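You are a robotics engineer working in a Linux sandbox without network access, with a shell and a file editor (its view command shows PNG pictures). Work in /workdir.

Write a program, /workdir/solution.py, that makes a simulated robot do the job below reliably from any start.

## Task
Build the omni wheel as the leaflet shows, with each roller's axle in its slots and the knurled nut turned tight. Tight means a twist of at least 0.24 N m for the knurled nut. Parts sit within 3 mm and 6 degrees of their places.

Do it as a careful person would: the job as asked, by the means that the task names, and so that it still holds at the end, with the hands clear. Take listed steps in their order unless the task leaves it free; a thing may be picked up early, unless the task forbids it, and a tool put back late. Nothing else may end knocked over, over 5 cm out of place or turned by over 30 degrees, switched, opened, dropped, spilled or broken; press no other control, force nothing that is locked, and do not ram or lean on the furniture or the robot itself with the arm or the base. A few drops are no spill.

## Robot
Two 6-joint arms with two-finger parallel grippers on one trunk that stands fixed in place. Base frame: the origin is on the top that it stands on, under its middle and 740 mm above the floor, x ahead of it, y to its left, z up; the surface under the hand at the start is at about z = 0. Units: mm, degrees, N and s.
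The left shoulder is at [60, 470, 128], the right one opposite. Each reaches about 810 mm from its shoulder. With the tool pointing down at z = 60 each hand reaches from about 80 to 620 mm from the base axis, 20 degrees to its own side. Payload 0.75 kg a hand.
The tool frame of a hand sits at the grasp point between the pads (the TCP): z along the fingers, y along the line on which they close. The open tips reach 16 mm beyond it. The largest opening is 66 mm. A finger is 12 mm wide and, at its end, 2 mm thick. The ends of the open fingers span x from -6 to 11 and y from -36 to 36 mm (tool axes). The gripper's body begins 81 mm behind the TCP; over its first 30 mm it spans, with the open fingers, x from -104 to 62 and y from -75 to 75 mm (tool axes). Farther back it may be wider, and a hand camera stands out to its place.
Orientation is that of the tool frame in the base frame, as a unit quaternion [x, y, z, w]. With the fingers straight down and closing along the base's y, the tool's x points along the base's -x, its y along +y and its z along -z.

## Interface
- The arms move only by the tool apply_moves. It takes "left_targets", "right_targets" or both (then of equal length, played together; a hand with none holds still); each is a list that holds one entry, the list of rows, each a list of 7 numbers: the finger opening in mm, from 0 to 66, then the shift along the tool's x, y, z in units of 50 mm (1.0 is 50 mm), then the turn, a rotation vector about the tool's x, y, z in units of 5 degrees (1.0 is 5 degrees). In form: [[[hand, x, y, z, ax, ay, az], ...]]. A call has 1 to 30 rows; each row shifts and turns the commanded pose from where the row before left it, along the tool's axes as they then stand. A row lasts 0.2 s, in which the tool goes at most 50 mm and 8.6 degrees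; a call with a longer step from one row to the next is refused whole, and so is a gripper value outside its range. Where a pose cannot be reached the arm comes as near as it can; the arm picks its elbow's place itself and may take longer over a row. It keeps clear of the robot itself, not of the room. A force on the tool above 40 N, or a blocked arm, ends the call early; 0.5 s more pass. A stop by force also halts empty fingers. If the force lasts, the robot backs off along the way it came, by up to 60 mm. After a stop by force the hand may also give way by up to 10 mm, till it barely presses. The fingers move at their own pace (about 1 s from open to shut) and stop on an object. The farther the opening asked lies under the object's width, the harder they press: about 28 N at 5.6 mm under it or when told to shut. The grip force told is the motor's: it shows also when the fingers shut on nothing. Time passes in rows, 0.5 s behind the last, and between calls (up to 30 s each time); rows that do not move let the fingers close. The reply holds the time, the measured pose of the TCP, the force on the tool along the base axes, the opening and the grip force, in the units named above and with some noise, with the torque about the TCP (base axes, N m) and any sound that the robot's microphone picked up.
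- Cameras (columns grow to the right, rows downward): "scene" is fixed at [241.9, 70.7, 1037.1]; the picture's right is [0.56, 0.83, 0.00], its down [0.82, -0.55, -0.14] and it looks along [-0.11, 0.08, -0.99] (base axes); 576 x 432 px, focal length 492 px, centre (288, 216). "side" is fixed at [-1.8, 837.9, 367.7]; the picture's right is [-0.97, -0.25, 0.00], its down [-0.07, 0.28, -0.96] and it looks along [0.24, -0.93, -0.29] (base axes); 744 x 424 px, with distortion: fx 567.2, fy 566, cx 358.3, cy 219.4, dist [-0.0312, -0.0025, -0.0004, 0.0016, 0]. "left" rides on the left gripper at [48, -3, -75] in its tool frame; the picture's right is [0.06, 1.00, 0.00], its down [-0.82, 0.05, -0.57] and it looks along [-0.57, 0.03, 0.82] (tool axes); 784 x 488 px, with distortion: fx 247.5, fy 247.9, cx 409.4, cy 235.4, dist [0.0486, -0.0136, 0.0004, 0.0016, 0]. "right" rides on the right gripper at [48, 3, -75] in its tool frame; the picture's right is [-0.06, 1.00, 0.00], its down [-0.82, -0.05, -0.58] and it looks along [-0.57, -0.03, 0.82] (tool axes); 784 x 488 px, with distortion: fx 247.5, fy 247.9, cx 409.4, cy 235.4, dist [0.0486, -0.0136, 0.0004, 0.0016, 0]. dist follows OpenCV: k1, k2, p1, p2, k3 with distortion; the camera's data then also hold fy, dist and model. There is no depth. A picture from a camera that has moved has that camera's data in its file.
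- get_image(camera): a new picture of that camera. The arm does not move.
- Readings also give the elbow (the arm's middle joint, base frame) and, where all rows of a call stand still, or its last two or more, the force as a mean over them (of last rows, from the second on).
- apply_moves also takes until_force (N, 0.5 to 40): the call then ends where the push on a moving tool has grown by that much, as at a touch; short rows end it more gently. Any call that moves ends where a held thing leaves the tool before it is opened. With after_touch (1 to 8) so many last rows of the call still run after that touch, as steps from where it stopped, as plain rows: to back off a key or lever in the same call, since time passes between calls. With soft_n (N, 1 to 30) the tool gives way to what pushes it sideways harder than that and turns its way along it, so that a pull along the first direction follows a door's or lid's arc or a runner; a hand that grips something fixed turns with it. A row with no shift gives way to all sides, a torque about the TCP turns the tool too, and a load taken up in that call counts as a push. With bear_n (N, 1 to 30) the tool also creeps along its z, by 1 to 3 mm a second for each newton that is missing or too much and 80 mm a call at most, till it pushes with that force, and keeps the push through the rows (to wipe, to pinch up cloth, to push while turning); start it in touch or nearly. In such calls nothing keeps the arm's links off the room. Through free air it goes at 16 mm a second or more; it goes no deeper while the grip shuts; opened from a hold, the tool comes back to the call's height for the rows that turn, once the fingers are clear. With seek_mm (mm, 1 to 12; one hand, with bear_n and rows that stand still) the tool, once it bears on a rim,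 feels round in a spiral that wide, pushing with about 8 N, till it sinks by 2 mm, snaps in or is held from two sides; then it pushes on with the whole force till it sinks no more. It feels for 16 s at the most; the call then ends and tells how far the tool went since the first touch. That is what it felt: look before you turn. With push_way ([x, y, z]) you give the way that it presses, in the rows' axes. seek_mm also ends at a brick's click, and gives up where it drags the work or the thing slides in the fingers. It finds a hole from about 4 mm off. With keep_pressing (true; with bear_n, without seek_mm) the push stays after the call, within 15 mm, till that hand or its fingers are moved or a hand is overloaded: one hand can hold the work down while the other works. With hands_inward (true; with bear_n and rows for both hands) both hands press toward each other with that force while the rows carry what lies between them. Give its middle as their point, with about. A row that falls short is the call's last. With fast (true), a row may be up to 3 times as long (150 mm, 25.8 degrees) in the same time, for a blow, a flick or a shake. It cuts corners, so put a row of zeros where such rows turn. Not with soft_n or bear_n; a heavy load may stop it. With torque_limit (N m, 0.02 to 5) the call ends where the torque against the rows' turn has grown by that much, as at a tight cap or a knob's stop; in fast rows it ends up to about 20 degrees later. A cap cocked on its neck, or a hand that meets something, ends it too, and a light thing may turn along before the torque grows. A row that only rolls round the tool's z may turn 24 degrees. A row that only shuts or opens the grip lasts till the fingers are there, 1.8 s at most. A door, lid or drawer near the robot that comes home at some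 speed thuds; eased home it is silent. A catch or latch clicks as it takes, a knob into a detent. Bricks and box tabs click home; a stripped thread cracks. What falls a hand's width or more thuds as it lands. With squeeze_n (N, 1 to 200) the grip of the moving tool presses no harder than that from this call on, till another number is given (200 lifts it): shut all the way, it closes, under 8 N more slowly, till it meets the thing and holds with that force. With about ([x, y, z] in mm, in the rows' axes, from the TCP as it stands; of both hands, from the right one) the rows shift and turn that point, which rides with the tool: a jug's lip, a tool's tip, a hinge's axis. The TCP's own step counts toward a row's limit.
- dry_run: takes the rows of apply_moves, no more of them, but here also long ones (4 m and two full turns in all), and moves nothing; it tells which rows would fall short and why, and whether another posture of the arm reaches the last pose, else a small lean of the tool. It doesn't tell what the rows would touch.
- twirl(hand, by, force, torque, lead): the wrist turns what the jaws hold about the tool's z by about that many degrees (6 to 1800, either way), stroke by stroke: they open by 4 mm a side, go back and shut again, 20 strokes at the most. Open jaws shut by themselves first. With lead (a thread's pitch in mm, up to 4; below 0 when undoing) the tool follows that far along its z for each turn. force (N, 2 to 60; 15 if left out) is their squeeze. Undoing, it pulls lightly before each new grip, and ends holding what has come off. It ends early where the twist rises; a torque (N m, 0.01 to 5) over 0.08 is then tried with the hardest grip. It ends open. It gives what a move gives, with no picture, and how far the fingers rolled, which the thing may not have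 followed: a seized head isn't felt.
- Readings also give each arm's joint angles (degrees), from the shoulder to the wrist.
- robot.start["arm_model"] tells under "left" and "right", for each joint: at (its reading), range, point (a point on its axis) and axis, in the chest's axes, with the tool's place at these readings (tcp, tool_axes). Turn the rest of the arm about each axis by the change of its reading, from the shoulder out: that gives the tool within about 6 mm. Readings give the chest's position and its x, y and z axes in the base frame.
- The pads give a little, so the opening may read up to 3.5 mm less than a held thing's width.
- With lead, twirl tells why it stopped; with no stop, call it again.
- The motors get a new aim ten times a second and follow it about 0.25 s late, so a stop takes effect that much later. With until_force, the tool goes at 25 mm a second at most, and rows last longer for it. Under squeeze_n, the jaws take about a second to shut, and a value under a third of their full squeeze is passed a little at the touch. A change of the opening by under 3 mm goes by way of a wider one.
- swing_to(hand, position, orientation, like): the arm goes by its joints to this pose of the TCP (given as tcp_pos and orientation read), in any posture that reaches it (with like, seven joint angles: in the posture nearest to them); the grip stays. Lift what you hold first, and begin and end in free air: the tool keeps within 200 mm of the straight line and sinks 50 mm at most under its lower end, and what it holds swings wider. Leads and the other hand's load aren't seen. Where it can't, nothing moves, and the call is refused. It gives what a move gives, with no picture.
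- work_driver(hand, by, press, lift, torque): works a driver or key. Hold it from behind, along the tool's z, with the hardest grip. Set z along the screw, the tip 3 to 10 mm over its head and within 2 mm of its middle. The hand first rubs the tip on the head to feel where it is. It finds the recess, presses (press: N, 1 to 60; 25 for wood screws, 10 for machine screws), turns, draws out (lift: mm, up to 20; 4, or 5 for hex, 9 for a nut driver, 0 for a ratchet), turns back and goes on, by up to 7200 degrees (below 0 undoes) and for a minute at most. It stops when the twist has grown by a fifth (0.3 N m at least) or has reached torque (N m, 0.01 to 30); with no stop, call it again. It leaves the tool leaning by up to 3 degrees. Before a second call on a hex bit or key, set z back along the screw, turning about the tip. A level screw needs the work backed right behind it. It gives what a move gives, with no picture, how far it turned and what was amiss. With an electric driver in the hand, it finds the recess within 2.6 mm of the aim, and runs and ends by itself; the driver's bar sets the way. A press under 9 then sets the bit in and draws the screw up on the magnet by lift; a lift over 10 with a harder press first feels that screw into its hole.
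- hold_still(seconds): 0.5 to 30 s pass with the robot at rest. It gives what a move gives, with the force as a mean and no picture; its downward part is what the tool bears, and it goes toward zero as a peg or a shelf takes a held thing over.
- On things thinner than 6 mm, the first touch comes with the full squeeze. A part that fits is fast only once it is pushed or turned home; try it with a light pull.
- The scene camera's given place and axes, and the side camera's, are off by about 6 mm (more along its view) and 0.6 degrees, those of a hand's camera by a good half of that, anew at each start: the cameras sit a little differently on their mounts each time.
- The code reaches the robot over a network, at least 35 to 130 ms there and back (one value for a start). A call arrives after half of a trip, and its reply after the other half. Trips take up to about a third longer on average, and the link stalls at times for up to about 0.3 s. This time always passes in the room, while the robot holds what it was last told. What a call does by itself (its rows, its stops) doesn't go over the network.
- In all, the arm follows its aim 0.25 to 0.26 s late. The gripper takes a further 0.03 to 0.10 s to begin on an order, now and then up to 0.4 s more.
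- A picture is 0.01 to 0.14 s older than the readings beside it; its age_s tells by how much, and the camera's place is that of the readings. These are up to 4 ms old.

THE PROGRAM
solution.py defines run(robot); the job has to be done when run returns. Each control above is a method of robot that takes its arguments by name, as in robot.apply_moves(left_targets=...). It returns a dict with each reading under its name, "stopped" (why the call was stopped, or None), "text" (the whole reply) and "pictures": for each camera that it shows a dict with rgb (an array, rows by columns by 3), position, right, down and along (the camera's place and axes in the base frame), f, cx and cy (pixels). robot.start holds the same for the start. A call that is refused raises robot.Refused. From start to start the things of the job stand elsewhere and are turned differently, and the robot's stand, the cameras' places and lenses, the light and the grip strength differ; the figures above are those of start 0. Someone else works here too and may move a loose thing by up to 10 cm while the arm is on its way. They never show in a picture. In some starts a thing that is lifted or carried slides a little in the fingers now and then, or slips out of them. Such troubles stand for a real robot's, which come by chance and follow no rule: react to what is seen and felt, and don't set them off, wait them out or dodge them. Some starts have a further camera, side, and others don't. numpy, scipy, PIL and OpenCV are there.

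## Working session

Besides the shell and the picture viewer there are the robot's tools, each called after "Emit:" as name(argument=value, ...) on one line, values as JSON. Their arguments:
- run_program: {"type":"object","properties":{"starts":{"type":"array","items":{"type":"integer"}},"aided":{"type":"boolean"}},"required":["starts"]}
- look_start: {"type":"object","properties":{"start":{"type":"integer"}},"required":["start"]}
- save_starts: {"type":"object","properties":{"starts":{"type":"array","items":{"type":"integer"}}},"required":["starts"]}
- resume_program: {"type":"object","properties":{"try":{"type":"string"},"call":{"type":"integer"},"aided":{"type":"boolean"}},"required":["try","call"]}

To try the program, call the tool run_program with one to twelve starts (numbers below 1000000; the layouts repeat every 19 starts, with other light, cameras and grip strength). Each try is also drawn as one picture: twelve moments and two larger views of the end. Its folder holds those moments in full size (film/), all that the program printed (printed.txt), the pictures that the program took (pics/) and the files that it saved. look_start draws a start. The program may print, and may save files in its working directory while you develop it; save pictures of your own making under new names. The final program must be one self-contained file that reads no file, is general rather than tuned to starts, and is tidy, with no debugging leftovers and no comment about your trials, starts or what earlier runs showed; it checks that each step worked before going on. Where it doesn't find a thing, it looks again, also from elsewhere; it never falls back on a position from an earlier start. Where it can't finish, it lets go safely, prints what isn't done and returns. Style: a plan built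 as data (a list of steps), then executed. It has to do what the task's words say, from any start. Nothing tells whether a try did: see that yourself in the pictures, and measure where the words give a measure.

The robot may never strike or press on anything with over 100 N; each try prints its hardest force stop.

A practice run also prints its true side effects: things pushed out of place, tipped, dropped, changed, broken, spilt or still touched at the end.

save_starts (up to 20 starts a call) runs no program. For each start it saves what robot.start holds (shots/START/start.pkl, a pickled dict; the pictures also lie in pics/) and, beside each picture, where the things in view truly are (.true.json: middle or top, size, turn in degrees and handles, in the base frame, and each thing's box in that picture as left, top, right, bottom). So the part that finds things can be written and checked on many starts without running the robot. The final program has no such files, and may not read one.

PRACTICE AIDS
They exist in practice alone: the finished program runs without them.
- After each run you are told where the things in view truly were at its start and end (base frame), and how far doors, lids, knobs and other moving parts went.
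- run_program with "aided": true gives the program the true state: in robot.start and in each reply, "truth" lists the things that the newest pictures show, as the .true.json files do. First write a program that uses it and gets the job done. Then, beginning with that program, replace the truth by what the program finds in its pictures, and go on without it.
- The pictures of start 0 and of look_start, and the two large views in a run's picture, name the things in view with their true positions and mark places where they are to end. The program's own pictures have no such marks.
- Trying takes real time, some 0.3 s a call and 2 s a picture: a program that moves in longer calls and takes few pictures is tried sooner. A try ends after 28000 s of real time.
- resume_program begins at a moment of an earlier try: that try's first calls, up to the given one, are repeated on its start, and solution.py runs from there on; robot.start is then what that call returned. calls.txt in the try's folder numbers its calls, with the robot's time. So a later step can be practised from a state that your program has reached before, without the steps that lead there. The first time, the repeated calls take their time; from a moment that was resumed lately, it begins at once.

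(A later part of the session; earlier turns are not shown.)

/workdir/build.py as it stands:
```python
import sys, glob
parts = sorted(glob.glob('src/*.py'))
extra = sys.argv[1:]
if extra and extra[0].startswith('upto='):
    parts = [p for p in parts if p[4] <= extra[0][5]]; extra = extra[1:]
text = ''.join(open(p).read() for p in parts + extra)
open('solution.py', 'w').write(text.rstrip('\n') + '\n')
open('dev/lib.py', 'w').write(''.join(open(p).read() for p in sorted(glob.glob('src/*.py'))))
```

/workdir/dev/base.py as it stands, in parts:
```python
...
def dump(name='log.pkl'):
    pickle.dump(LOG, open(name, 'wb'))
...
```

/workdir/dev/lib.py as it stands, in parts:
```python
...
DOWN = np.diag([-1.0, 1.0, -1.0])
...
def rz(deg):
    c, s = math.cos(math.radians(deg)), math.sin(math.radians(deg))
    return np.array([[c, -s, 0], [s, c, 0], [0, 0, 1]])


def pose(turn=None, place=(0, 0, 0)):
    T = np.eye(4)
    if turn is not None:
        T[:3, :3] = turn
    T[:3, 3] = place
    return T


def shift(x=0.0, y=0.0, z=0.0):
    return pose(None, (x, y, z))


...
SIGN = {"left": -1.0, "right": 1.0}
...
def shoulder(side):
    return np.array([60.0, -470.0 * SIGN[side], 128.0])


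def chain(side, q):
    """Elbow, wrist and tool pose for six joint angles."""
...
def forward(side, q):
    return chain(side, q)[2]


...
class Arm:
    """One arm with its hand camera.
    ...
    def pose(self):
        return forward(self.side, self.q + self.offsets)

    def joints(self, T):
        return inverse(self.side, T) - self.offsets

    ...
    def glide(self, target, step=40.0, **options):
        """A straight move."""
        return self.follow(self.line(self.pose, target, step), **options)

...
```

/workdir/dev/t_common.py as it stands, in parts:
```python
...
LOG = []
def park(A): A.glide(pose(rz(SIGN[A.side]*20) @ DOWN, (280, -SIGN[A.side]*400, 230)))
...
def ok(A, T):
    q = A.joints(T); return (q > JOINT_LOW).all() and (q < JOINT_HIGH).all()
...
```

Emit:
resume_program(try="012_start4", call=258, aided=true)

```text
start 4: the program ran to its end; ended at 413 s after 29 calls; force stops 0; side effects: none; picture: runs/014_start4/film.png
truly, at the start (base frame, mm): lower hub middle [323.0, 7.0, 23.0], turned 22.0 degrees; roller middle [93.0, 149.0, 12.0], turned 86.0 degrees; roller middle [336.0, 121.0, 12.0], turned -11.0 degrees; roller middle [191.0, 48.0, 12.0], turned 12.0 degrees; roller middle [345.0, 355.0, 12.0], turned 32.0 degrees; roller middle [203.0, 359.0, 12.0], turned -53.0 degrees; roller middle [424.0, 209.0, 12.0], turned -71.0 degrees; upper hub middle [310.0, -191.0, 10.0], turned -37.0 degrees; knurled nut middle [313.0, -312.0, 8.0], turned 82.0 degrees; roller holder middle [305.0, 230.0, 10.0], turned -90.0 degrees; leaflet middle [587.0, 16.0, 133.0], turned -85.0 degrees; parts bin middle [590.0, 500.0, 63.0], turned -90.0 degrees
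truly, at the end (base frame, mm): lower hub middle [411.0, 21.0, 23.0], turned -18.0 degrees; roller middle [461.0, 5.0, 13.0], turned 73.0 degrees; roller middle [450.0, 56.0, 13.0], turned -48.0 degrees; roller middle [400.0, 72.0, 13.0], turned -168.0 degrees; roller middle [361.0, 37.0, 13.0], turned -108.0 degrees; roller middle [270.0, 330.0, 12.0], turned 68.0 degrees; roller middle [422.0, -30.0, 13.0], turned -168.0 degrees; upper hub middle [411.0, 21.0, 26.0], turned -77.0 degrees; knurled nut middle [411.0, 21.0, 51.0], turned -32.0 degrees; roller holder middle [305.0, 230.0, 10.0], turned -90.0 degrees; leaflet middle [587.0, 16.0, 133.0], turned -85.0 degrees; parts bin middle [590.0, 500.0, 63.0], turned -90.0 degrees
-4.14] 149.1 [ 4.5  5.9 12. ] 0.1 32.0 28.9 ([], None)
     [([323.0, 8.0, 23.0], 23.0, 0), ([323.0, 8.0, 26.0], -37.0, 0), ([323.0, 8.0, 52.0], -40.0, 0)]
open 365 [ 0.18  1.65 -7.26] 149.7 [2.6 1.7 2.4] 0.04 44.0 0.0 ([], None)
back 368 [-1.3   1.08 -8.75] -149.0 [1.4 2.1 2.6] 0.01 44.0 0.1 ([], None)
shut 369 [-1.3   1.28 -8.85] -149.4 [-4.9 -8.3  0.3] 0.0 32.0 28.9 ([], None)
turn 373 [  0.54   2.72 -11.79] 148.8 [ 2.  -0.2 10.8] 0.05 32.0 28.8 ([], None)
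     [([323.0, 11.0, 23.0], 20.0, 0), ([323.0, 11.0, 26.0], -40.0, 0), ([323.0, 11.0, 51.0], 23.0, 0)]
open 374 [  0.63   3.13 -14.19] 149.7 [ 0.8 -1.8  8.4] 0.06 44.0 0.1 ([], None)
back 377 [ -2.26   2.05 -21.38] -149.1 [ -7.5 -12.1  -0.4] -0.04 44.0 0.0 ([], None)
shut 378 [ -1.75   1.86 -21.44] -149.6 [-1.1 -1.9  2. ] -0.06 26.0 0.2 ([], None)
turn 383 [ -1.05   5.75 -25.3 ] 148.9 [ 1.  -0.2  6.2] 0.16 26.0 0.6 ([], None)
     [([346.0, -15.0, 23.0], -61.0, 0), ([346.0, -15.0, 26.0], -122.0, 0), ([346.0, -15.0, 51.0], -65.0, 0)]
open 384 [  0.83   4.78 -25.42] 149.3 [ 5.9  7.4 11.2] 0.09 43.6 0.1 ([], None)
back 388 [  1.53   4.7  -26.17] -148.6 [-1.7 -5.3  5.1] -0.13 44.0 0.1 ([], None)
shut 389 [ -2.35   7.29 -25.92] -149.4 [1.7 5.3 9.8] 0.01 26.4 0.3 ([], None)
turn 393 [  0.45   3.98 -25.01] 148.7 [3.5 4.4 7.8] 0.11 26.0 0.4 ([], None)
     [([355.0, -15.0, 23.0], -57.0, 0), ([355.0, -15.0, 26.0], -118.0, 0), ([355.0, -15.0, 51.0], -64.0, 0)]
open 394 [  1.16   3.89 -24.96] 149.6 [2.  1.2 7.1] 0.05 43.6 0.0 ([], None)
back 398 [  1.84   3.66 -26.09] -149.0 [3.4 3.9 7.2] -0.08 44.0 0.2 ([], None)
shut 399 [ -2.43   5.67 -25.92] -149.4 [-2.  -3.   4.2] -0.08 26.0 0.7 ([], None)
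turn 404 [  1.84   3.44 -25.21] 148.5 [-1.  -4.   5.9] 0.16 26.0 0.0 ([], None)
     [([357.0, -16.0, 23.0], -56.0, 0), ([356.0, -16.0, 26.0], -117.0, 0), ([357.0, -16.0, 51.0], -68.0, 0)]
open 405 [  2.23   4.06 -25.28] 149.5 [ 7.2 10.6 11.6] 0.09 43.6 0.1 ([], None)
back 408 [ -0.96   3.28 -29.09] -149.1 [1.8 1.3 1.8] 0.01 44.0 0.0 ([], None)
shut 410 [ -1.75   2.17 -30.01] -149.6 [-5.2 -8.9 -0.2] -0.05 26.0 0.0 ([], None)
turn 413 [  1.63   2.96 -50.05] 106.2 [1.9 6.9 2.2] 0.01 25.6 0.0 (['stopped in row 13 (right hand): the torque grew by the amount asked; the commanded pose is now the measured one'], 'stopped in row 13 (right hand): the torque grew by the amount asked; the commanded pose is now the measured one')
     [([411.0, 21.0, 23.0], -18.0, 0), ([411.0, 21.0, 26.0], -77.0, 0), ([411.0, 21.0, 51.0], -32.0, 0)]
```

```bash
cd /workdir; head -20 runs/014_start4/printed.txt | cut -c1-300
```

```text
bear 362 [ 0.73  0.67 -3.2 ] 4.1 [4.9 8.4 8.9] 0.03 32.0 28.4 ([], None)
     [([323.0, 7.0, 23.0], 23.0, 0), ([323.0, 7.0, 26.0], -37.0, 0), ([323.0, 7.0, 53.0], 104.0, 0)]
turn 364 [ 0.41  1.33 -4.14] 149.1 [ 4.5  5.9 12. ] 0.1 32.0 28.9 ([], None)
     [([323.0, 8.0, 23.0], 23.0, 0), ([323.0, 8.0, 26.0], -37.0, 0), ([323.0, 8.0, 52.0], -40.0, 0)]
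open 365 [ 0.18  1.65 -7.26] 149.7 [2.6 1.7 2.4] 0.04 44.0 0.0 ([], None)
back 368 [-1.3   1.08 -8.75] -149.0 [1.4 2.1 2.6] 0.01 44.0 0.1 ([], None)
shut 369 [-1.3   1.28 -8.85] -149.4 [-4.9 -8.3  0.3] 0.0 32.0 28.9 ([], None)
turn 373 [  0.54   2.72 -11.79] 148.8 [ 2.  -0.2 10.8] 0.05 32.0 28.8 ([], None)
     [([323.0, 11.0, 23.0], 20.0, 0), ([323.0, 11.0, 26.0], -40.0, 0), ([323.0, 11.0, 51.0], 23.0, 0)]
open 374 [  0.63   3.13 -14.19] 149.7 [ 0.8 -1.8  8.4] 0.06 44.0 0.1 ([], None)
back 377 [ -2.26   2.05 -21.38] -149.1 [ -7.5 -12.1  -0.4] -0.04 44.0 0.0 ([], None)
shut 378 [ -1.75   1.86 -21.44] -149.6 [-1.1 -1.9  2. ] -0.06 26.0 0.2 ([], None)
turn 383 [ -1.05   5.75 -25.3 ] 148.9 [ 1.  -0.2  6.2] 0.16 26.0 0.6 ([], None)
     [([346.0, -15.0, 23.0], -61.0, 0), ([346.0, -15.0, 26.0], -122.0, 0), ([346.0, -15.0, 51.0], -65.0, 0)]
open 384 [  0.83   4.78 -25.42] 149.3 [ 5.9  7.4 11.2] 0.09 43.6 0.1 ([], None)
back 388 [  1.53   4.7  -26.17] -148.6 [-1.7 -5.3  5.1] -0.13 44.0 0.1 ([], None)
shut 389 [ -2.35   7.29 -25.92] -149.4 [1.7 5.3 9.8] 0.01 26.4 0.3 ([], None)
turn 393 [  0.45   3.98 -25.01] 148.7 [3.5 4.4 7.8] 0.11 26.0 0.4 ([], None)
     [([355.0, -15.0, 23.0], -57.0, 0), ([355.0, -15.0, 26.0], -118.0, 0), ([355.0, -15.0, 51.0], -64.0, 0)]
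open 394 [  1.16   3.89 -24.96] 149.6 [2.  1.2 7.1] 0.05 43.6 0.0 ([], None)
```

```bash
cd /workdir
cat > dev/t_kp.py <<'EOF'
def run(robot):
    rng = np.random.default_rng(2)
    L, R = Arm(robot, 'left'), Arm(robot, 'right')
    park(L); park(R)
    for A in (L, R):
        n = 0
        while n < 14:
            r, a = rng.uniform(200, 570), np.radians(rng.uniform(-70, -45)) * -SIGN[A.side]
            T = pose(rz(rng.uniform(-130, 10) * -SIGN[A.side]) @ DOWN, shoulder(A.side) * [1, 1, 0] + (r*np.cos(a), r*np.sin(a), 100))
            if not ok(A, shift(z=30) @ T) or not ok(A, T) or T[0, 3] > 350: continue
            n += 1
            for U, step in ((shift(z=25) @ T, 40), (T, 5), (shift(z=25) @ T, 5)):
                q0 = A.q.copy()
                A.glide(U, step)
                LOG.append((A.side, A.aim.copy(), A.q.copy(), q0, A.joints(U), A.force, A.torque, step))
        park(A)
    pickle.dump(LOG, open('log.pkl', 'wb'))
EOF
python3 build.py dev/t_common.py dev/t_kp.py
```

```text
(no output)
```

Emit:
run_program(starts=[4,7,2,5,14,17])

```text
start 4: the program ran to its end; ended at 195 s after 88 calls; force stops 0; side effects: none; picture: runs/015_start4/film.png
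truly, at the start (base frame, mm): lower hub middle [323.0, 7.0, 23.0], turned 22.0 degrees; roller middle [93.0, 149.0, 12.0], turned 86.0 degrees; roller middle [336.0, 121.0, 12.0], turned -11.0 degrees; roller middle [191.0, 48.0, 12.0], turned 12.0 degrees; roller middle [345.0, 355.0, 12.0], turned 32.0 degrees; roller middle [203.0, 359.0, 12.0], turned -53.0 degrees; roller middle [424.0, 209.0, 12.0], turned -71.0 degrees; upper hub middle [310.0, -191.0, 10.0], turned -37.0 degrees; knurled nut middle [313.0, -312.0, 8.0], turned 82.0 degrees; roller holder middle [305.0, 230.0, 10.0], turned -90.0 degrees; leaflet middle [587.0, 16.0, 133.0], turned -85.0 degrees; parts bin middle [590.0, 500.0, 63.0], turned -90.0 degrees
truly, at the end (base frame, mm): lower hub middle [323.0, 7.0, 23.0], turned 22.0 degrees; roller middle [93.0, 149.0, 12.0], turned 86.0 degrees; roller middle [336.0, 121.0, 12.0], turned -11.0 degrees; roller middle [191.0, 48.0, 12.0], turned 12.0 degrees; roller middle [345.0, 355.0, 12.0], turned 32.0 degrees; roller middle [203.0, 359.0, 12.0], turned -53.0 degrees; roller middle [424.0, 209.0, 12.0], turned -71.0 degrees; upper hub middle [310.0, -191.0, 10.0], turned -37.0 degrees; knurled nut middle [313.0, -312.0, 8.0], turned 82.0 degrees; roller holder middle [305.0, 230.0, 10.0], turned -90.0 degrees; parts bin middle [590.0, 500.0, 63.0], turned -90.0 degrees; tape measure middle [640.0, -440.0, 33.0], turned -65.0 degrees

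start 7: the program ran to its end; ended at 191 s after 88 calls; force stops 0; side effects: none; picture: runs/015_start7/film.png
truly, at the start (base frame, mm): lower hub middle [334.0, 14.0, 23.0], turned -90.0 degrees; roller middle [421.0, 121.0, 12.0], turned 95.0 degrees; roller middle [161.0, 31.0, 12.0], turned -75.0 degrees; roller middle [444.0, 264.0, 12.0], turned -62.0 degrees; roller middle [104.0, 210.0, 12.0], turned -49.0 degrees; roller middle [232.0, 36.0, 12.0], turned 55.0 degrees; roller middle [311.0, 372.0, 12.0], turned 151.0 degrees; upper hub middle [381.0, -200.0, 10.0], turned -175.0 degrees; knurled nut middle [224.0, -337.0, 8.0], turned -48.0 degrees; leaflet middle [582.0, -14.0, 133.0], turned -90.0 degrees; roller holder middle [305.0, 230.0, 10.0], turned -90.0 degrees; parts bin middle [590.0, 500.0, 63.0], turned -90.0 degrees
truly, at the end (base frame, mm): lower hub middle [334.0, 14.0, 23.0], turned -90.0 degrees; roller middle [421.0, 121.0, 12.0], turned 95.0 degrees; roller middle [161.0, 31.0, 12.0], turned -75.0 degrees; roller middle [444.0, 264.0, 12.0], turned -62.0 degrees; roller middle [104.0, 210.0, 12.0], turned -49.0 degrees; roller middle [232.0, 36.0, 12.0], turned 55.0 degrees; roller middle [311.0, 372.0, 12.0], turned 151.0 degrees; upper hub middle [381.0, -200.0, 10.0], turned -175.0 degrees; knurled nut middle [224.0, -337.0, 8.0], turned -48.0 degrees; roller holder middle [305.0, 230.0, 10.0], turned -90.0 degrees; parts bin middle [590.0, 500.0, 63.0], turned -90.0 degrees; tape measure middle [640.0, -440.0, 33.0], turned -65.0 degrees

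start 2: the program ran to its end; ended at 196 s after 88 calls; force stops 0; side effects: none; picture: runs/015_start2/film.png
truly, at the start (base frame, mm): lower hub middle [347.0, -62.0, 23.0], turned 108.0 degrees; roller middle [446.0, 269.0, 12.0], turned 28.0 degrees; roller middle [306.0, 107.0, 12.0], turned -14.0 degrees; roller middle [130.0, 34.0, 12.0], turned 57.0 degrees; roller middle [154.0, 261.0, 12.0], turned -12.0 degrees; roller middle [228.0, -30.0, 12.0], turned 167.0 degrees; roller middle [433.0, 109.0, 12.0], turned -15.0 degrees; upper hub middle [82.0, -176.0, 10.0], turned 75.0 degrees; knurled nut middle [347.0, -226.0, 8.0], turned -155.0 degrees; roller holder middle [305.0, 230.0, 10.0], turned -90.0 degrees; leaflet middle [580.0, -25.0, 133.0], turned -87.0 degrees
truly, at the end (base frame, mm): lower hub middle [347.0, -62.0, 23.0], turned 108.0 degrees; roller middle [446.0, 269.0, 12.0], turned 28.0 degrees; roller middle [306.0, 107.0, 12.0], turned -14.0 degrees; roller middle [130.0, 34.0, 12.0], turned 57.0 degrees; roller middle [154.0, 261.0, 12.0], turned -12.0 degrees; roller middle [228.0, -30.0, 12.0], turned 167.0 degrees; roller middle [433.0, 109.0, 12.0], turned -15.0 degrees; upper hub middle [82.0, -176.0, 10.0], turned 75.0 degrees; knurled nut middle [347.0, -226.0, 8.0], turned -155.0 degrees; roller holder middle [305.0, 230.0, 10.0], turned -90.0 degrees; parts bin middle [590.0, 500.0, 63.0], turned -90.0 degrees; tape measure middle [640.0, -440.0, 33.0], turned -65.0 degrees

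start 5: the program ran to its end; ended at 197 s after 88 calls; force stops 0; side effects: none; picture: runs/015_start5/film.png
truly, at the start (base frame, mm): lower hub middle [266.0, -76.0, 23.0], turned -110.0 degrees; roller middle [95.0, -93.0, 12.0], turned -102.0 degrees; roller middle [375.0, 11.0, 12.0], turned -82.0 degrees; roller middle [108.0, 141.0, 12.0], turned -29.0 degrees; roller middle [360.0, -287.0, 12.0], turned 176.0 degrees; roller middle [401.0, 263.0, 12.0], turned 57.0 degrees; roller middle [332.0, 238.0, 12.0], turned -156.0 degrees; upper hub middle [210.0, -348.0, 10.0], turned -13.0 degrees; knurled nut middle [388.0, -88.0, 8.0], turned -138.0 degrees; roller holder middle [305.0, 130.0, 10.0], turned -90.0 degrees; leaflet middle [569.0, -66.0, 133.0], turned -94.0 degrees; parts bin middle [590.0, 400.0, 63.0], turned -90.0 degrees
truly, at the end (base frame, mm): lower hub middle [200.0, -8.0, 23.0], turned -108.0 degrees; roller middle [95.0, -93.0, 12.0], turned -102.0 degrees; roller middle [375.0, 11.0, 12.0], turned -82.0 degrees; roller middle [108.0, 141.0, 12.0], turned -29.0 degrees; roller middle [360.0, -287.0, 12.0], turned 176.0 degrees; roller middle [401.0, 263.0, 12.0], turned 57.0 degrees; roller middle [332.0, 238.0, 12.0], turned -156.0 degrees; upper hub middle [210.0, -348.0, 10.0], turned -13.0 degrees; knurled nut middle [388.0, -88.0, 8.0], turned -138.0 degrees; roller holder middle [305.0, 130.0, 10.0], turned -90.0 degrees; parts bin middle [590.0, 400.0, 63.0], turned -90.0 degrees; tape measure middle [640.0, -540.0, 33.0], turned -65.0 degrees

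start 14: the program ran to its end; ended at 196 s after 88 calls; force stops 0; side effects: none; picture: runs/015_start14/film.png
truly, at the start (base frame, mm): lower hub middle [312.0, -129.0, 23.0], turned 5.0 degrees; roller middle [298.0, 237.0, 12.0], turned -59.0 degrees; roller middle [116.0, 146.0, 12.0], turned 119.0 degrees; roller middle [148.0, 26.0, 12.0], turned 89.0 degrees; roller middle [515.0, 190.0, 12.0], turned 169.0 degrees; roller middle [455.0, -40.0, 12.0], turned 147.0 degrees; roller middle [191.0, 191.0, 12.0], turned 96.0 degrees; upper hub middle [310.0, -369.0, 10.0], turned 112.0 degrees; knurled nut middle [168.0, -243.0, 8.0], turned 170.0 degrees; roller holder middle [305.0, 130.0, 10.0], turned -90.0 degrees; leaflet middle [604.0, -73.0, 133.0], turned -88.0 degrees; parts bin middle [590.0, 400.0, 63.0], turned -90.0 degrees
truly, at the end (base frame, mm): lower hub middle [312.0, -129.0, 23.0], turned 5.0 degrees; roller middle [298.0, 237.0, 12.0], turned -59.0 degrees; roller middle [116.0, 146.0, 12.0], turned 119.0 degrees; roller middle [148.0, 26.0, 12.0], turned 89.0 degrees; roller middle [515.0, 190.0, 12.0], turned 169.0 degrees; roller middle [455.0, -40.0, 12.0], turned 147.0 degrees; roller middle [191.0, 191.0, 12.0], turned 96.0 degrees; upper hub middle [310.0, -369.0, 10.0], turned 112.0 degrees; knurled nut middle [168.0, -243.0, 8.0], turned 170.0 degrees; roller holder middle [305.0, 130.0, 10.0], turned -90.0 degrees; parts bin middle [590.0, 400.0, 63.0], turned -90.0 degrees; tape measure middle [640.0, -540.0, 33.0], turned -65.0 degrees

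start 17: the program ran to its end; ended at 192 s after 88 calls; force stops 0; side effects: none; picture: runs/015_start17/film.png
truly, at the start (base frame, mm): lower hub middle [247.0, -18.0, 23.0], turned -84.0 degrees; roller middle [2.0, 122.0, 12.0], turned -146.0 degrees; roller middle [349.0, -84.0, 12.0], turned -84.0 degrees; roller middle [68.0, 119.0, 12.0], turned -7.0 degrees; roller middle [283.0, 346.0, 12.0], turned 61.0 degrees; roller middle [120.0, 70.0, 12.0], turned 164.0 degrees; roller middle [435.0, 270.0, 12.0], turned -158.0 degrees; upper hub middle [214.0, -245.0, 10.0], turned -8.0 degrees; knurled nut middle [384.0, -263.0, 8.0], turned 35.0 degrees; roller holder middle [255.0, 180.0, 10.0], turned -90.0 degrees; leaflet middle [532.0, -10.0, 133.0], turned -89.0 degrees; parts bin middle [540.0, 450.0, 63.0], turned -90.0 degrees
truly, at the end (base frame, mm): lower hub middle [247.0, -18.0, 23.0], turned -84.0 degrees; roller middle [2.0, 122.0, 12.0], turned -146.0 degrees; roller middle [349.0, -84.0, 12.0], turned -84.0 degrees; roller middle [68.0, 119.0, 12.0], turned -7.0 degrees; roller middle [283.0, 346.0, 12.0], turned 61.0 degrees; roller middle [120.0, 70.0, 12.0], turned 164.0 degrees; roller middle [435.0, 270.0, 12.0], turned -158.0 degrees; upper hub middle [214.0, -245.0, 10.0], turned -8.0 degrees; knurled nut middle [384.0, -263.0, 8.0], turned 35.0 degrees; roller holder middle [255.0, 180.0, 10.0], turned -90.0 degrees; parts bin middle [540.0, 450.0, 63.0], turned -90.0 degrees; tape measure middle [590.0, -490.0, 33.0], turned -65.0 degrees
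```

```bash
cd /workdir && cat > dev/an15.py <<'EOF'
from u import *
def axes(side,q):
    F=forward(side,q)
    return np.stack([np.r_[(forward(side,q+.01*e)[:3,3]-F[:3,3])/1000, Rotation.from_matrix(forward(side,q+.01*e)[:3,:3]@F[:3,:3].T).as_rotvec()] for e in np.eye(6)],1)/np.radians(.01)
D=[]
for st in (4,7,2,5,14,17):
    for side,aim,q,q0,qt,F,Tq,step in pickle.load(open(f'runs/015_start{st}/log.pkl','rb')):
        tau=axes(side,q).T@np.r_[F,Tq]
        e,w,T=chain(side,q); s=shoulder(side); u=rz(SIGN[side]*q[0])[:,0]
        D.append((st,side=='left',step,(e-s)@u/1000,(w-e)@u/1000,*(aim-q),*tau,*(qt-q0),*(q-qt), T[2,3]-forward(side,qt)[2,3]))
D=np.array(D); lead,tau,dq,err=D[:,5:11],D[:,11:17],D[:,17:23],D[:,23:29]
for j in range(6):
    X=np.c_[tau[:,j],D[:,3],D[:,4],np.ones(len(D))]
    if j not in(1,2,4): X=X[:,[0,3]]
    c=np.linalg.lstsq(X,lead[:,j],rcond=None)[0]
    print(j,'lead = ',np.round(c,3),'rms',np.std(lead[:,j]-X@c).round(2),'sd tau',tau[:,j].std().round(3))
    for st in (4,7,2,5,14,17):
        o=[]
        for sg in (1,-1):
            m=(D[:,0]==st)&(dq[:,j]*sg>1.5)
            if m.sum(): o+=[tau[m,j].mean(),tau[m,j].std(),lead[m,j].mean(),err[m,j].mean(),err[m,j].std()]
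        print('   ',st,np.array(o))
pickle.dump(D,open('dev/d15.pkl','wb'))
for sg in (1,-1):
    m=(dq[:,1]*sg>1.)&(D[:,2]==5)
    X=np.c_[D[m,3],D[m,4],np.ones(m.sum())]
    for j in (1,2):
        c=np.linalg.lstsq(X,lead[m,j],rcond=None)[0]; print(sg,j,c,np.std(lead[m,j]-X@c))
    print('z err',D[m,-1].mean(),D[m,-1].std())
EOF
python3 dev/an15.py
```

```text
0 lead =  [-0.3  -0.06] rms 0.23 sd tau 0.227
    4 [-0.15  0.22  0.25 -0.07  0.25  0.26  0.13 -0.3   0.12  0.24]
    7 [-0.12  0.17  0.1   0.08  0.26  0.32  0.16 -0.27  0.09  0.16]
    2 [-0.09  0.17  0.23 -0.05  0.24  0.18  0.21 -0.17 -0.01  0.32]
    5 [-0.11  0.2   0.09  0.09  0.2   0.02  0.11 -0.32  0.14  0.21]
    14 [-0.06  0.22  0.04  0.14  0.09  0.12  0.13 -0.25  0.07  0.12]
    17 [-0.13  0.19  0.03  0.15  0.24  0.05  0.16 -0.2   0.02  0.16]
1 lead =  [ -0.37   1.58 -24.4    6.86] rms 0.76 sd tau 1.337
    4 [-0.36  0.94  0.73 -0.38  0.21  0.46  0.75 -0.8  -1.15  0.36]
    7 [-0.41  1.21  0.72 -0.37  0.36  0.76  1.01 -1.05 -0.9   0.55]
    2 [-0.44  1.1   0.95 -0.6   0.31  0.4   0.85 -0.84 -1.11  0.43]
    5 [-0.47  1.15  0.85 -0.5   0.25  0.4   0.89 -0.88 -1.07  0.27]
    14 [-0.36  1.04  0.8  -0.45  0.17  0.35  0.71 -0.8  -1.15  0.32]
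    17 [-0.48  1.02  0.91 -0.56  0.23  0.22  0.63 -0.65 -1.3   0.36]
2 lead =  [ -0.25   2.28 -15.62   4.15] rms 0.31 sd tau 2.076
    4 [-1.49  1.    0.37  0.07  0.29  1.79  0.81 -0.55  0.4   0.28]
    7 [-1.84  0.99  0.52 -0.08  0.29  2.3   0.93 -0.64  0.49  0.29]
    2 [-1.68  1.17  0.25  0.19  0.31  2.03  0.92 -0.85  0.7   0.38]
    5 [-1.82  1.02  0.41  0.02  0.31  2.17  0.96 -0.72  0.57  0.37]
    14 [-1.59  0.99  0.33  0.11  0.22  1.95  0.92 -0.73  0.58  0.21]
    17 [-1.57  1.02  0.35  0.08  0.25  1.76  0.96 -0.73  0.58  0.24]
3 lead =  [-0.32  0.19] rms 0.3 sd tau 0.131
    4 []
    7 []
    2 []
    5 []
    14 []
    17 []
4 lead =  [ 0.1  -3.18 29.32 -8.01] rms 0.34 sd tau 1.015
    4 [ 0.3   0.9   0.33 -0.25  0.31 -0.29  0.72 -0.19 -0.23  0.34]
    7 [ 0.48  1.04  0.27 -0.19  0.27 -0.42  0.71 -0.29 -0.13  0.26]
    2 [ 0.34  1.01  0.51 -0.43  0.29 -0.28  0.76 -0.07 -0.35  0.25]
    5 [ 0.43  1.09  0.34 -0.26  0.33 -0.37  0.7  -0.16 -0.26  0.32]
    14 [ 0.36  1.01  0.38 -0.3   0.2  -0.32  0.7  -0.15 -0.27  0.25]
    17 [ 0.22  1.05  0.33 -0.25  0.23 -0.22  0.73 -0.33 -0.09  0.24]
5 lead =  [-3.59 -0.09] rms 0.35 sd tau 0.027
    4 [-0.02  0.03  0.33 -0.13  0.3   0.02  0.03 -0.39  0.21  0.37]
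    7 [-0.02  0.03  0.08  0.12  0.38  0.02  0.02 -0.39  0.22  0.29]
    2 [-0.02  0.02  0.34 -0.14  0.25  0.02  0.02 -0.36  0.19  0.25]
    5 [-0.01  0.02  0.23 -0.03  0.43  0.01  0.02 -0.48  0.31  0.22]
    14 [-0.03  0.02  0.23 -0.03  0.23  0.    0.03 -0.33  0.16  0.25]
    17 [-0.03  0.01  0.19  0.01  0.36  0.01  0.03 -0.37  0.19  0.25]
1 1 [-2.51  7.27 -1.07] 0.2635478504615704
1 2 [ 0.83  3.17 -0.57] 0.26287167154157887
z err 1.9782087856196346 1.1457774411925983
-1 1 [-6.18 -0.71 -0.45] 0.26461766725016794
-1 2 [ 1.23 11.9  -4.07] 0.2212435681138175
z err 3.041672690016121 1.5360712230200773
```

```bash
cd /workdir && cat > dev/an15.py <<'EOF'
from u import *
R=[]
for st in (4,7,2,5,14,17):
    for side,aim,q,q0,qt,F,Tq,step in pickle.load(open(f'runs/015_start{st}/log.pkl','rb')):
        e,w,T=chain(side,q); s=shoulder(side); B=rz(SIGN[side]*q[0])
        R.append(dict(st=st,step=step,e=(e-s)@B/1000,w=(w-s)@B/1000,p=(T[:3,3]-s)@B/1000,F=F@B,Tq=Tq@B,lead=aim-q,dq=qt-q0,err=q-qt,q=q,sg=SIGN[side]))
A=lambda k:np.array([r[k] for r in R])
e,w,p,F,Tq,lead,dq,q,step=[A(k) for k in('e','w','p','F','Tq','lead','dq','q','step')]
for i in range(0,24): print(p[i],F[i],Tq[i],lead[i],dq[i])
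def reg(name,y,cols):
    X=np.c_[tuple(cols)]; c=np.linalg.lstsq(X,y,rcond=None)[0]; print(name,c,'rms',np.std(y-X@c).round(3),'of',y.std().round(2))
one=np.ones(len(R))
for j,o in ((1,0*e),(2,e)):
    for nm,pt in (('w',w),('p',p)):
        reg(f'j{j} {nm}',lead[:,j],[np.cross(pt-o,F)[:,1],Tq[:,1],e[:,0],(w-e)[:,0],one])
    reg(f'j{j} free',lead[:,j],[(p-o)[:,0]*F[:,2],(w-o)[:,2]*F[:,0],F[:,0],Tq[:,1],e[:,0],(w-e)[:,0],one])
reg('j0',lead[:,0]*A('sg'),[p[:,0]*F[:,1],Tq[:,2],one])
reg('j4',lead[:,4],[F[:,0],Tq[:,1],one])
reg('j5',lead[:,5]*A('sg'),[Tq[:,2],one])
EOF
python3 dev/an15.py
```

```text
[ 0.29  0.   -0.  ] [-6.88  0.86 -1.8 ] [-0.05  0.24 -0.01] [ 0.12  1.03 -0.89  0.4  -0.39  0.13] [ 44.91  17.31   5.7   -0.42 -21.45  49.03]
[ 0.3   0.   -0.03] [ 1.65 -0.07  3.9 ] [-0.02  0.29  0.02] [-0.26  0.8   0.3   0.39 -0.25 -0.24] [-0.06  2.68  2.31  0.2  -5.02 -0.07]
[0.3 0.  0. ] [-0.09  0.27 -5.5 ] [ 0.06 -0.26 -0.03] [-0.33 -0.76 -0.65  0.51  0.34 -0.67] [-0.08 -1.56 -3.2   0.19  5.22 -0.37]
[0.24 0.   0.  ] [ 6.73 -0.99  0.  ] [ 0.06 -0.28 -0.01] [-0.64 -0.65  0.79  0.43  0.02 -0.9 ] [ -7.69 -10.83  10.88   0.31   0.9  -20.  ]
[ 0.23 -0.   -0.03] [ 1.15 -1.66  3.7 ] [0.01 0.24 0.02] [-0.09  1.    0.33  0.19 -0.31 -0.  ] [-0.46  3.47  3.69  0.23 -5.58 -0.7 ]
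[0.23 0.   0.  ] [ 0.2   0.47 -6.1 ] [ 0.08 -0.22 -0.04] [ 0.01 -0.12 -0.8   0.32  0.41 -0.11] [ 0.09 -1.52 -3.48 -0.01  5.64  0.2 ]
[ 0.27  0.   -0.  ] [-6.57  1.59 -2.8 ] [0.02 0.23 0.02] [ 0.08  0.81 -0.49  0.49 -0.46 -0.78] [ 13.45   8.76  -6.88   0.12  -0.37 -49.98]
[ 0.27  0.   -0.03] [0.57 1.17 4.  ] [-0.03  0.28 -0.03] [-0.26  0.7   0.48  0.9  -0.52 -0.58] [-0.1   2.55  2.83  0.69 -5.3  -0.58]
[0.27 0.   0.  ] [ 0.64  1.36 -6.2 ] [ 0.03 -0.25 -0.05] [-0.26 -0.58 -0.62  1.    0.31 -0.48] [-0.08 -1.74 -3.14  0.7   5.16 -0.38]
[ 0.44  0.   -0.  ] [-9.63 -0.49 -2.3 ] [ 0.03 -0.22  0.01] [-0.14  0.62 -0.3   0.6  -0.23 -0.45] [-12.76  32.88 -39.97   0.8    8.22 -30.45]
[ 0.44  0.   -0.03] [2.06 0.54 4.2 ] [-0.02  0.24 -0.03] [-0.    0.52  0.53  0.6  -0.41 -0.35] [ 0.04  1.56  2.82  0.4  -4.58 -0.25]
[0.44 0.   0.  ] [-1.28 -0.11 -5.  ] [ 0.09 -0.25 -0.02] [-0.06 -1.62  0.04  0.41 -0.23 -0.35] [ 0.14 -1.12 -2.9   0.4   4.28 -0.15]
[0.36 0.   0.  ] [ 9.17 -1.04  1.  ] [-0.02  0.24 -0.02] [-0.55 -1.52  0.96  0.48 -0.62  0.06] [ -2.91 -14.74  21.27   0.21  -6.32  35.36]
[ 0.36  0.   -0.03] [ 1.66 -0.61  4.4 ] [0.02 0.27 0.04] [-0.34  0.84  0.31  0.49 -0.49 -0.29] [-0.37  2.17  3.41  0.28 -4.83 -0.14]
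[0.36 0.   0.  ] [-0.94 -0.92 -6.3 ] [ 0.02 -0.28 -0.01] [-0.23 -0.91 -0.74  0.59  0.37 -0.44] [-0.16 -1.25 -3.03  0.29  4.56 -0.34]
[0.34 0.   0.  ] [10.1   0.43  1.5 ] [ 0.03  0.27 -0.08] [ 0.12 -1.03  0.24  0.61 -0.26 -0.15] [12.   -1.65  2.77  0.39 -0.37  1.05]
[ 0.34  0.   -0.03] [-0.16 -0.59  3.  ] [-0.04  0.2  -0.01] [-0.21  0.71  0.16  0.83 -0.11 -0.55] [-0.06  2.72  2.71  0.41 -4.57 -0.35]
[0.34 0.   0.  ] [ 0.05 -0.13 -6.1 ] [-0.07 -0.25 -0.01] [-0.1  -1.25 -0.36  0.68  0.25 -0.35] [-0.03 -1.44 -3.21  0.63  5.04 -0.35]
[ 0.39  0.   -0.  ] [-9.92 -1.16 -2.8 ] [ 0.02 -0.29 -0.02] [-0.48  0.43 -0.32  0.29  0.12  0.1 ] [-17.52   8.55 -10.36   0.48   2.47  42.4 ]
[ 0.39  0.   -0.03] [ 3.22 -0.77  4.  ] [ 0.01  0.26 -0.02] [-0.14  0.71  0.52  0.31 -0.56 -0.1 ] [-0.3   1.68  2.7   0.09 -4.43 -0.1 ]
[0.39 0.   0.  ] [-0.81  0.6  -6.  ] [-0.02 -0.28  0.  ] [-0.11 -1.18 -0.5   0.3   0.34 -0.3 ] [ 0.04 -1.24 -2.8   0.11  4.33 -0.2 ]
[ 0.32 -0.    0.  ] [ 8.45 -0.92  1.2 ] [ 0.06  0.18 -0.02] [-0.2  -0.7   0.48  0.19 -0.52 -0.48] [ -0.8  -11.94  15.53   0.1   -2.91 -43.68]
[ 0.32  0.   -0.03] [-0.14 -0.    3.4 ] [-0.03  0.16  0.02] [-0.17  0.79  0.25  0.2  -0.18 -0.48] [-0.02  3.17  3.02 -0.01 -5.01 -0.28]
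[0.32 0.   0.  ] [-0.06 -0.5  -5.4 ] [ 0.02 -0.32  0.  ] [-0.07 -0.6  -0.71  0.2   0.38 -0.38] [ 0.01 -1.48 -3.19  0.01  5.15 -0.28]
j1 w [-0.69 -0.95 -2.7  -0.11  0.39] rms 0.344 of 0.96
j1 p [ -0.54  -2.03   2.58 -37.15  10.45] rms 0.744 of 0.96
j1 free [ 0.58 -1.25  0.1  -0.16 -3.37  2.98 -0.47] rms 0.332 of 0.96
j2 w [-0.43 -0.19  0.18  4.71 -1.43] rms 0.304 of 0.62
j2 p [-0.21  0.5   1.28 -3.88  0.89] rms 0.299 of 0.62
j2 free [ 0.38  0.14  0.06 -0.16  0.78  3.51 -1.11] rms 0.283 of 0.62
j0 [-0.32  0.5   0.03] rms 0.236 of 0.25
j4 [ 0.   -1.26  0.08] rms 0.287 of 0.4
j5 [3.38 0.03] rms 0.359 of 0.37
```

```bash
cd /workdir && ls && wc -l src/*.py dev/*.py
```

```text
build.py
dev
pics
runs
shots
solution.py
src
start0
v
   136 src/a_geometry.py
   304 src/b_vision.py
   160 src/c_arm.py
    10 dev/an10.py
    19 dev/an15.py
    21 dev/an6.py
    37 dev/an6b.py
    28 dev/an6c.py
     6 dev/an6d.py
    12 dev/an7.py
     6 dev/an8.py
     7 dev/an9.py
    69 dev/base.py
    61 dev/fing.py
    39 dev/fit_lower.py
    22 dev/fit_roller.py
    23 dev/fit_upper.py
    19 dev/hand.py
    14 dev/leaf.py
   600 dev/lib.py
    19 dev/mont.py
    39 dev/rect.py
    29 dev/t_calib.py
    48 dev/t_common.py
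    17 dev/t_kp.py
    34 dev/t_land.py
    20 dev/t_nut.py
    55 dev/t_roll.py
     1 dev/t_state.py
    26 dev/t_tol.py
    65 dev/t_top.py
    24 dev/u.py
   141 dev/vis0.py
  2111 total
```

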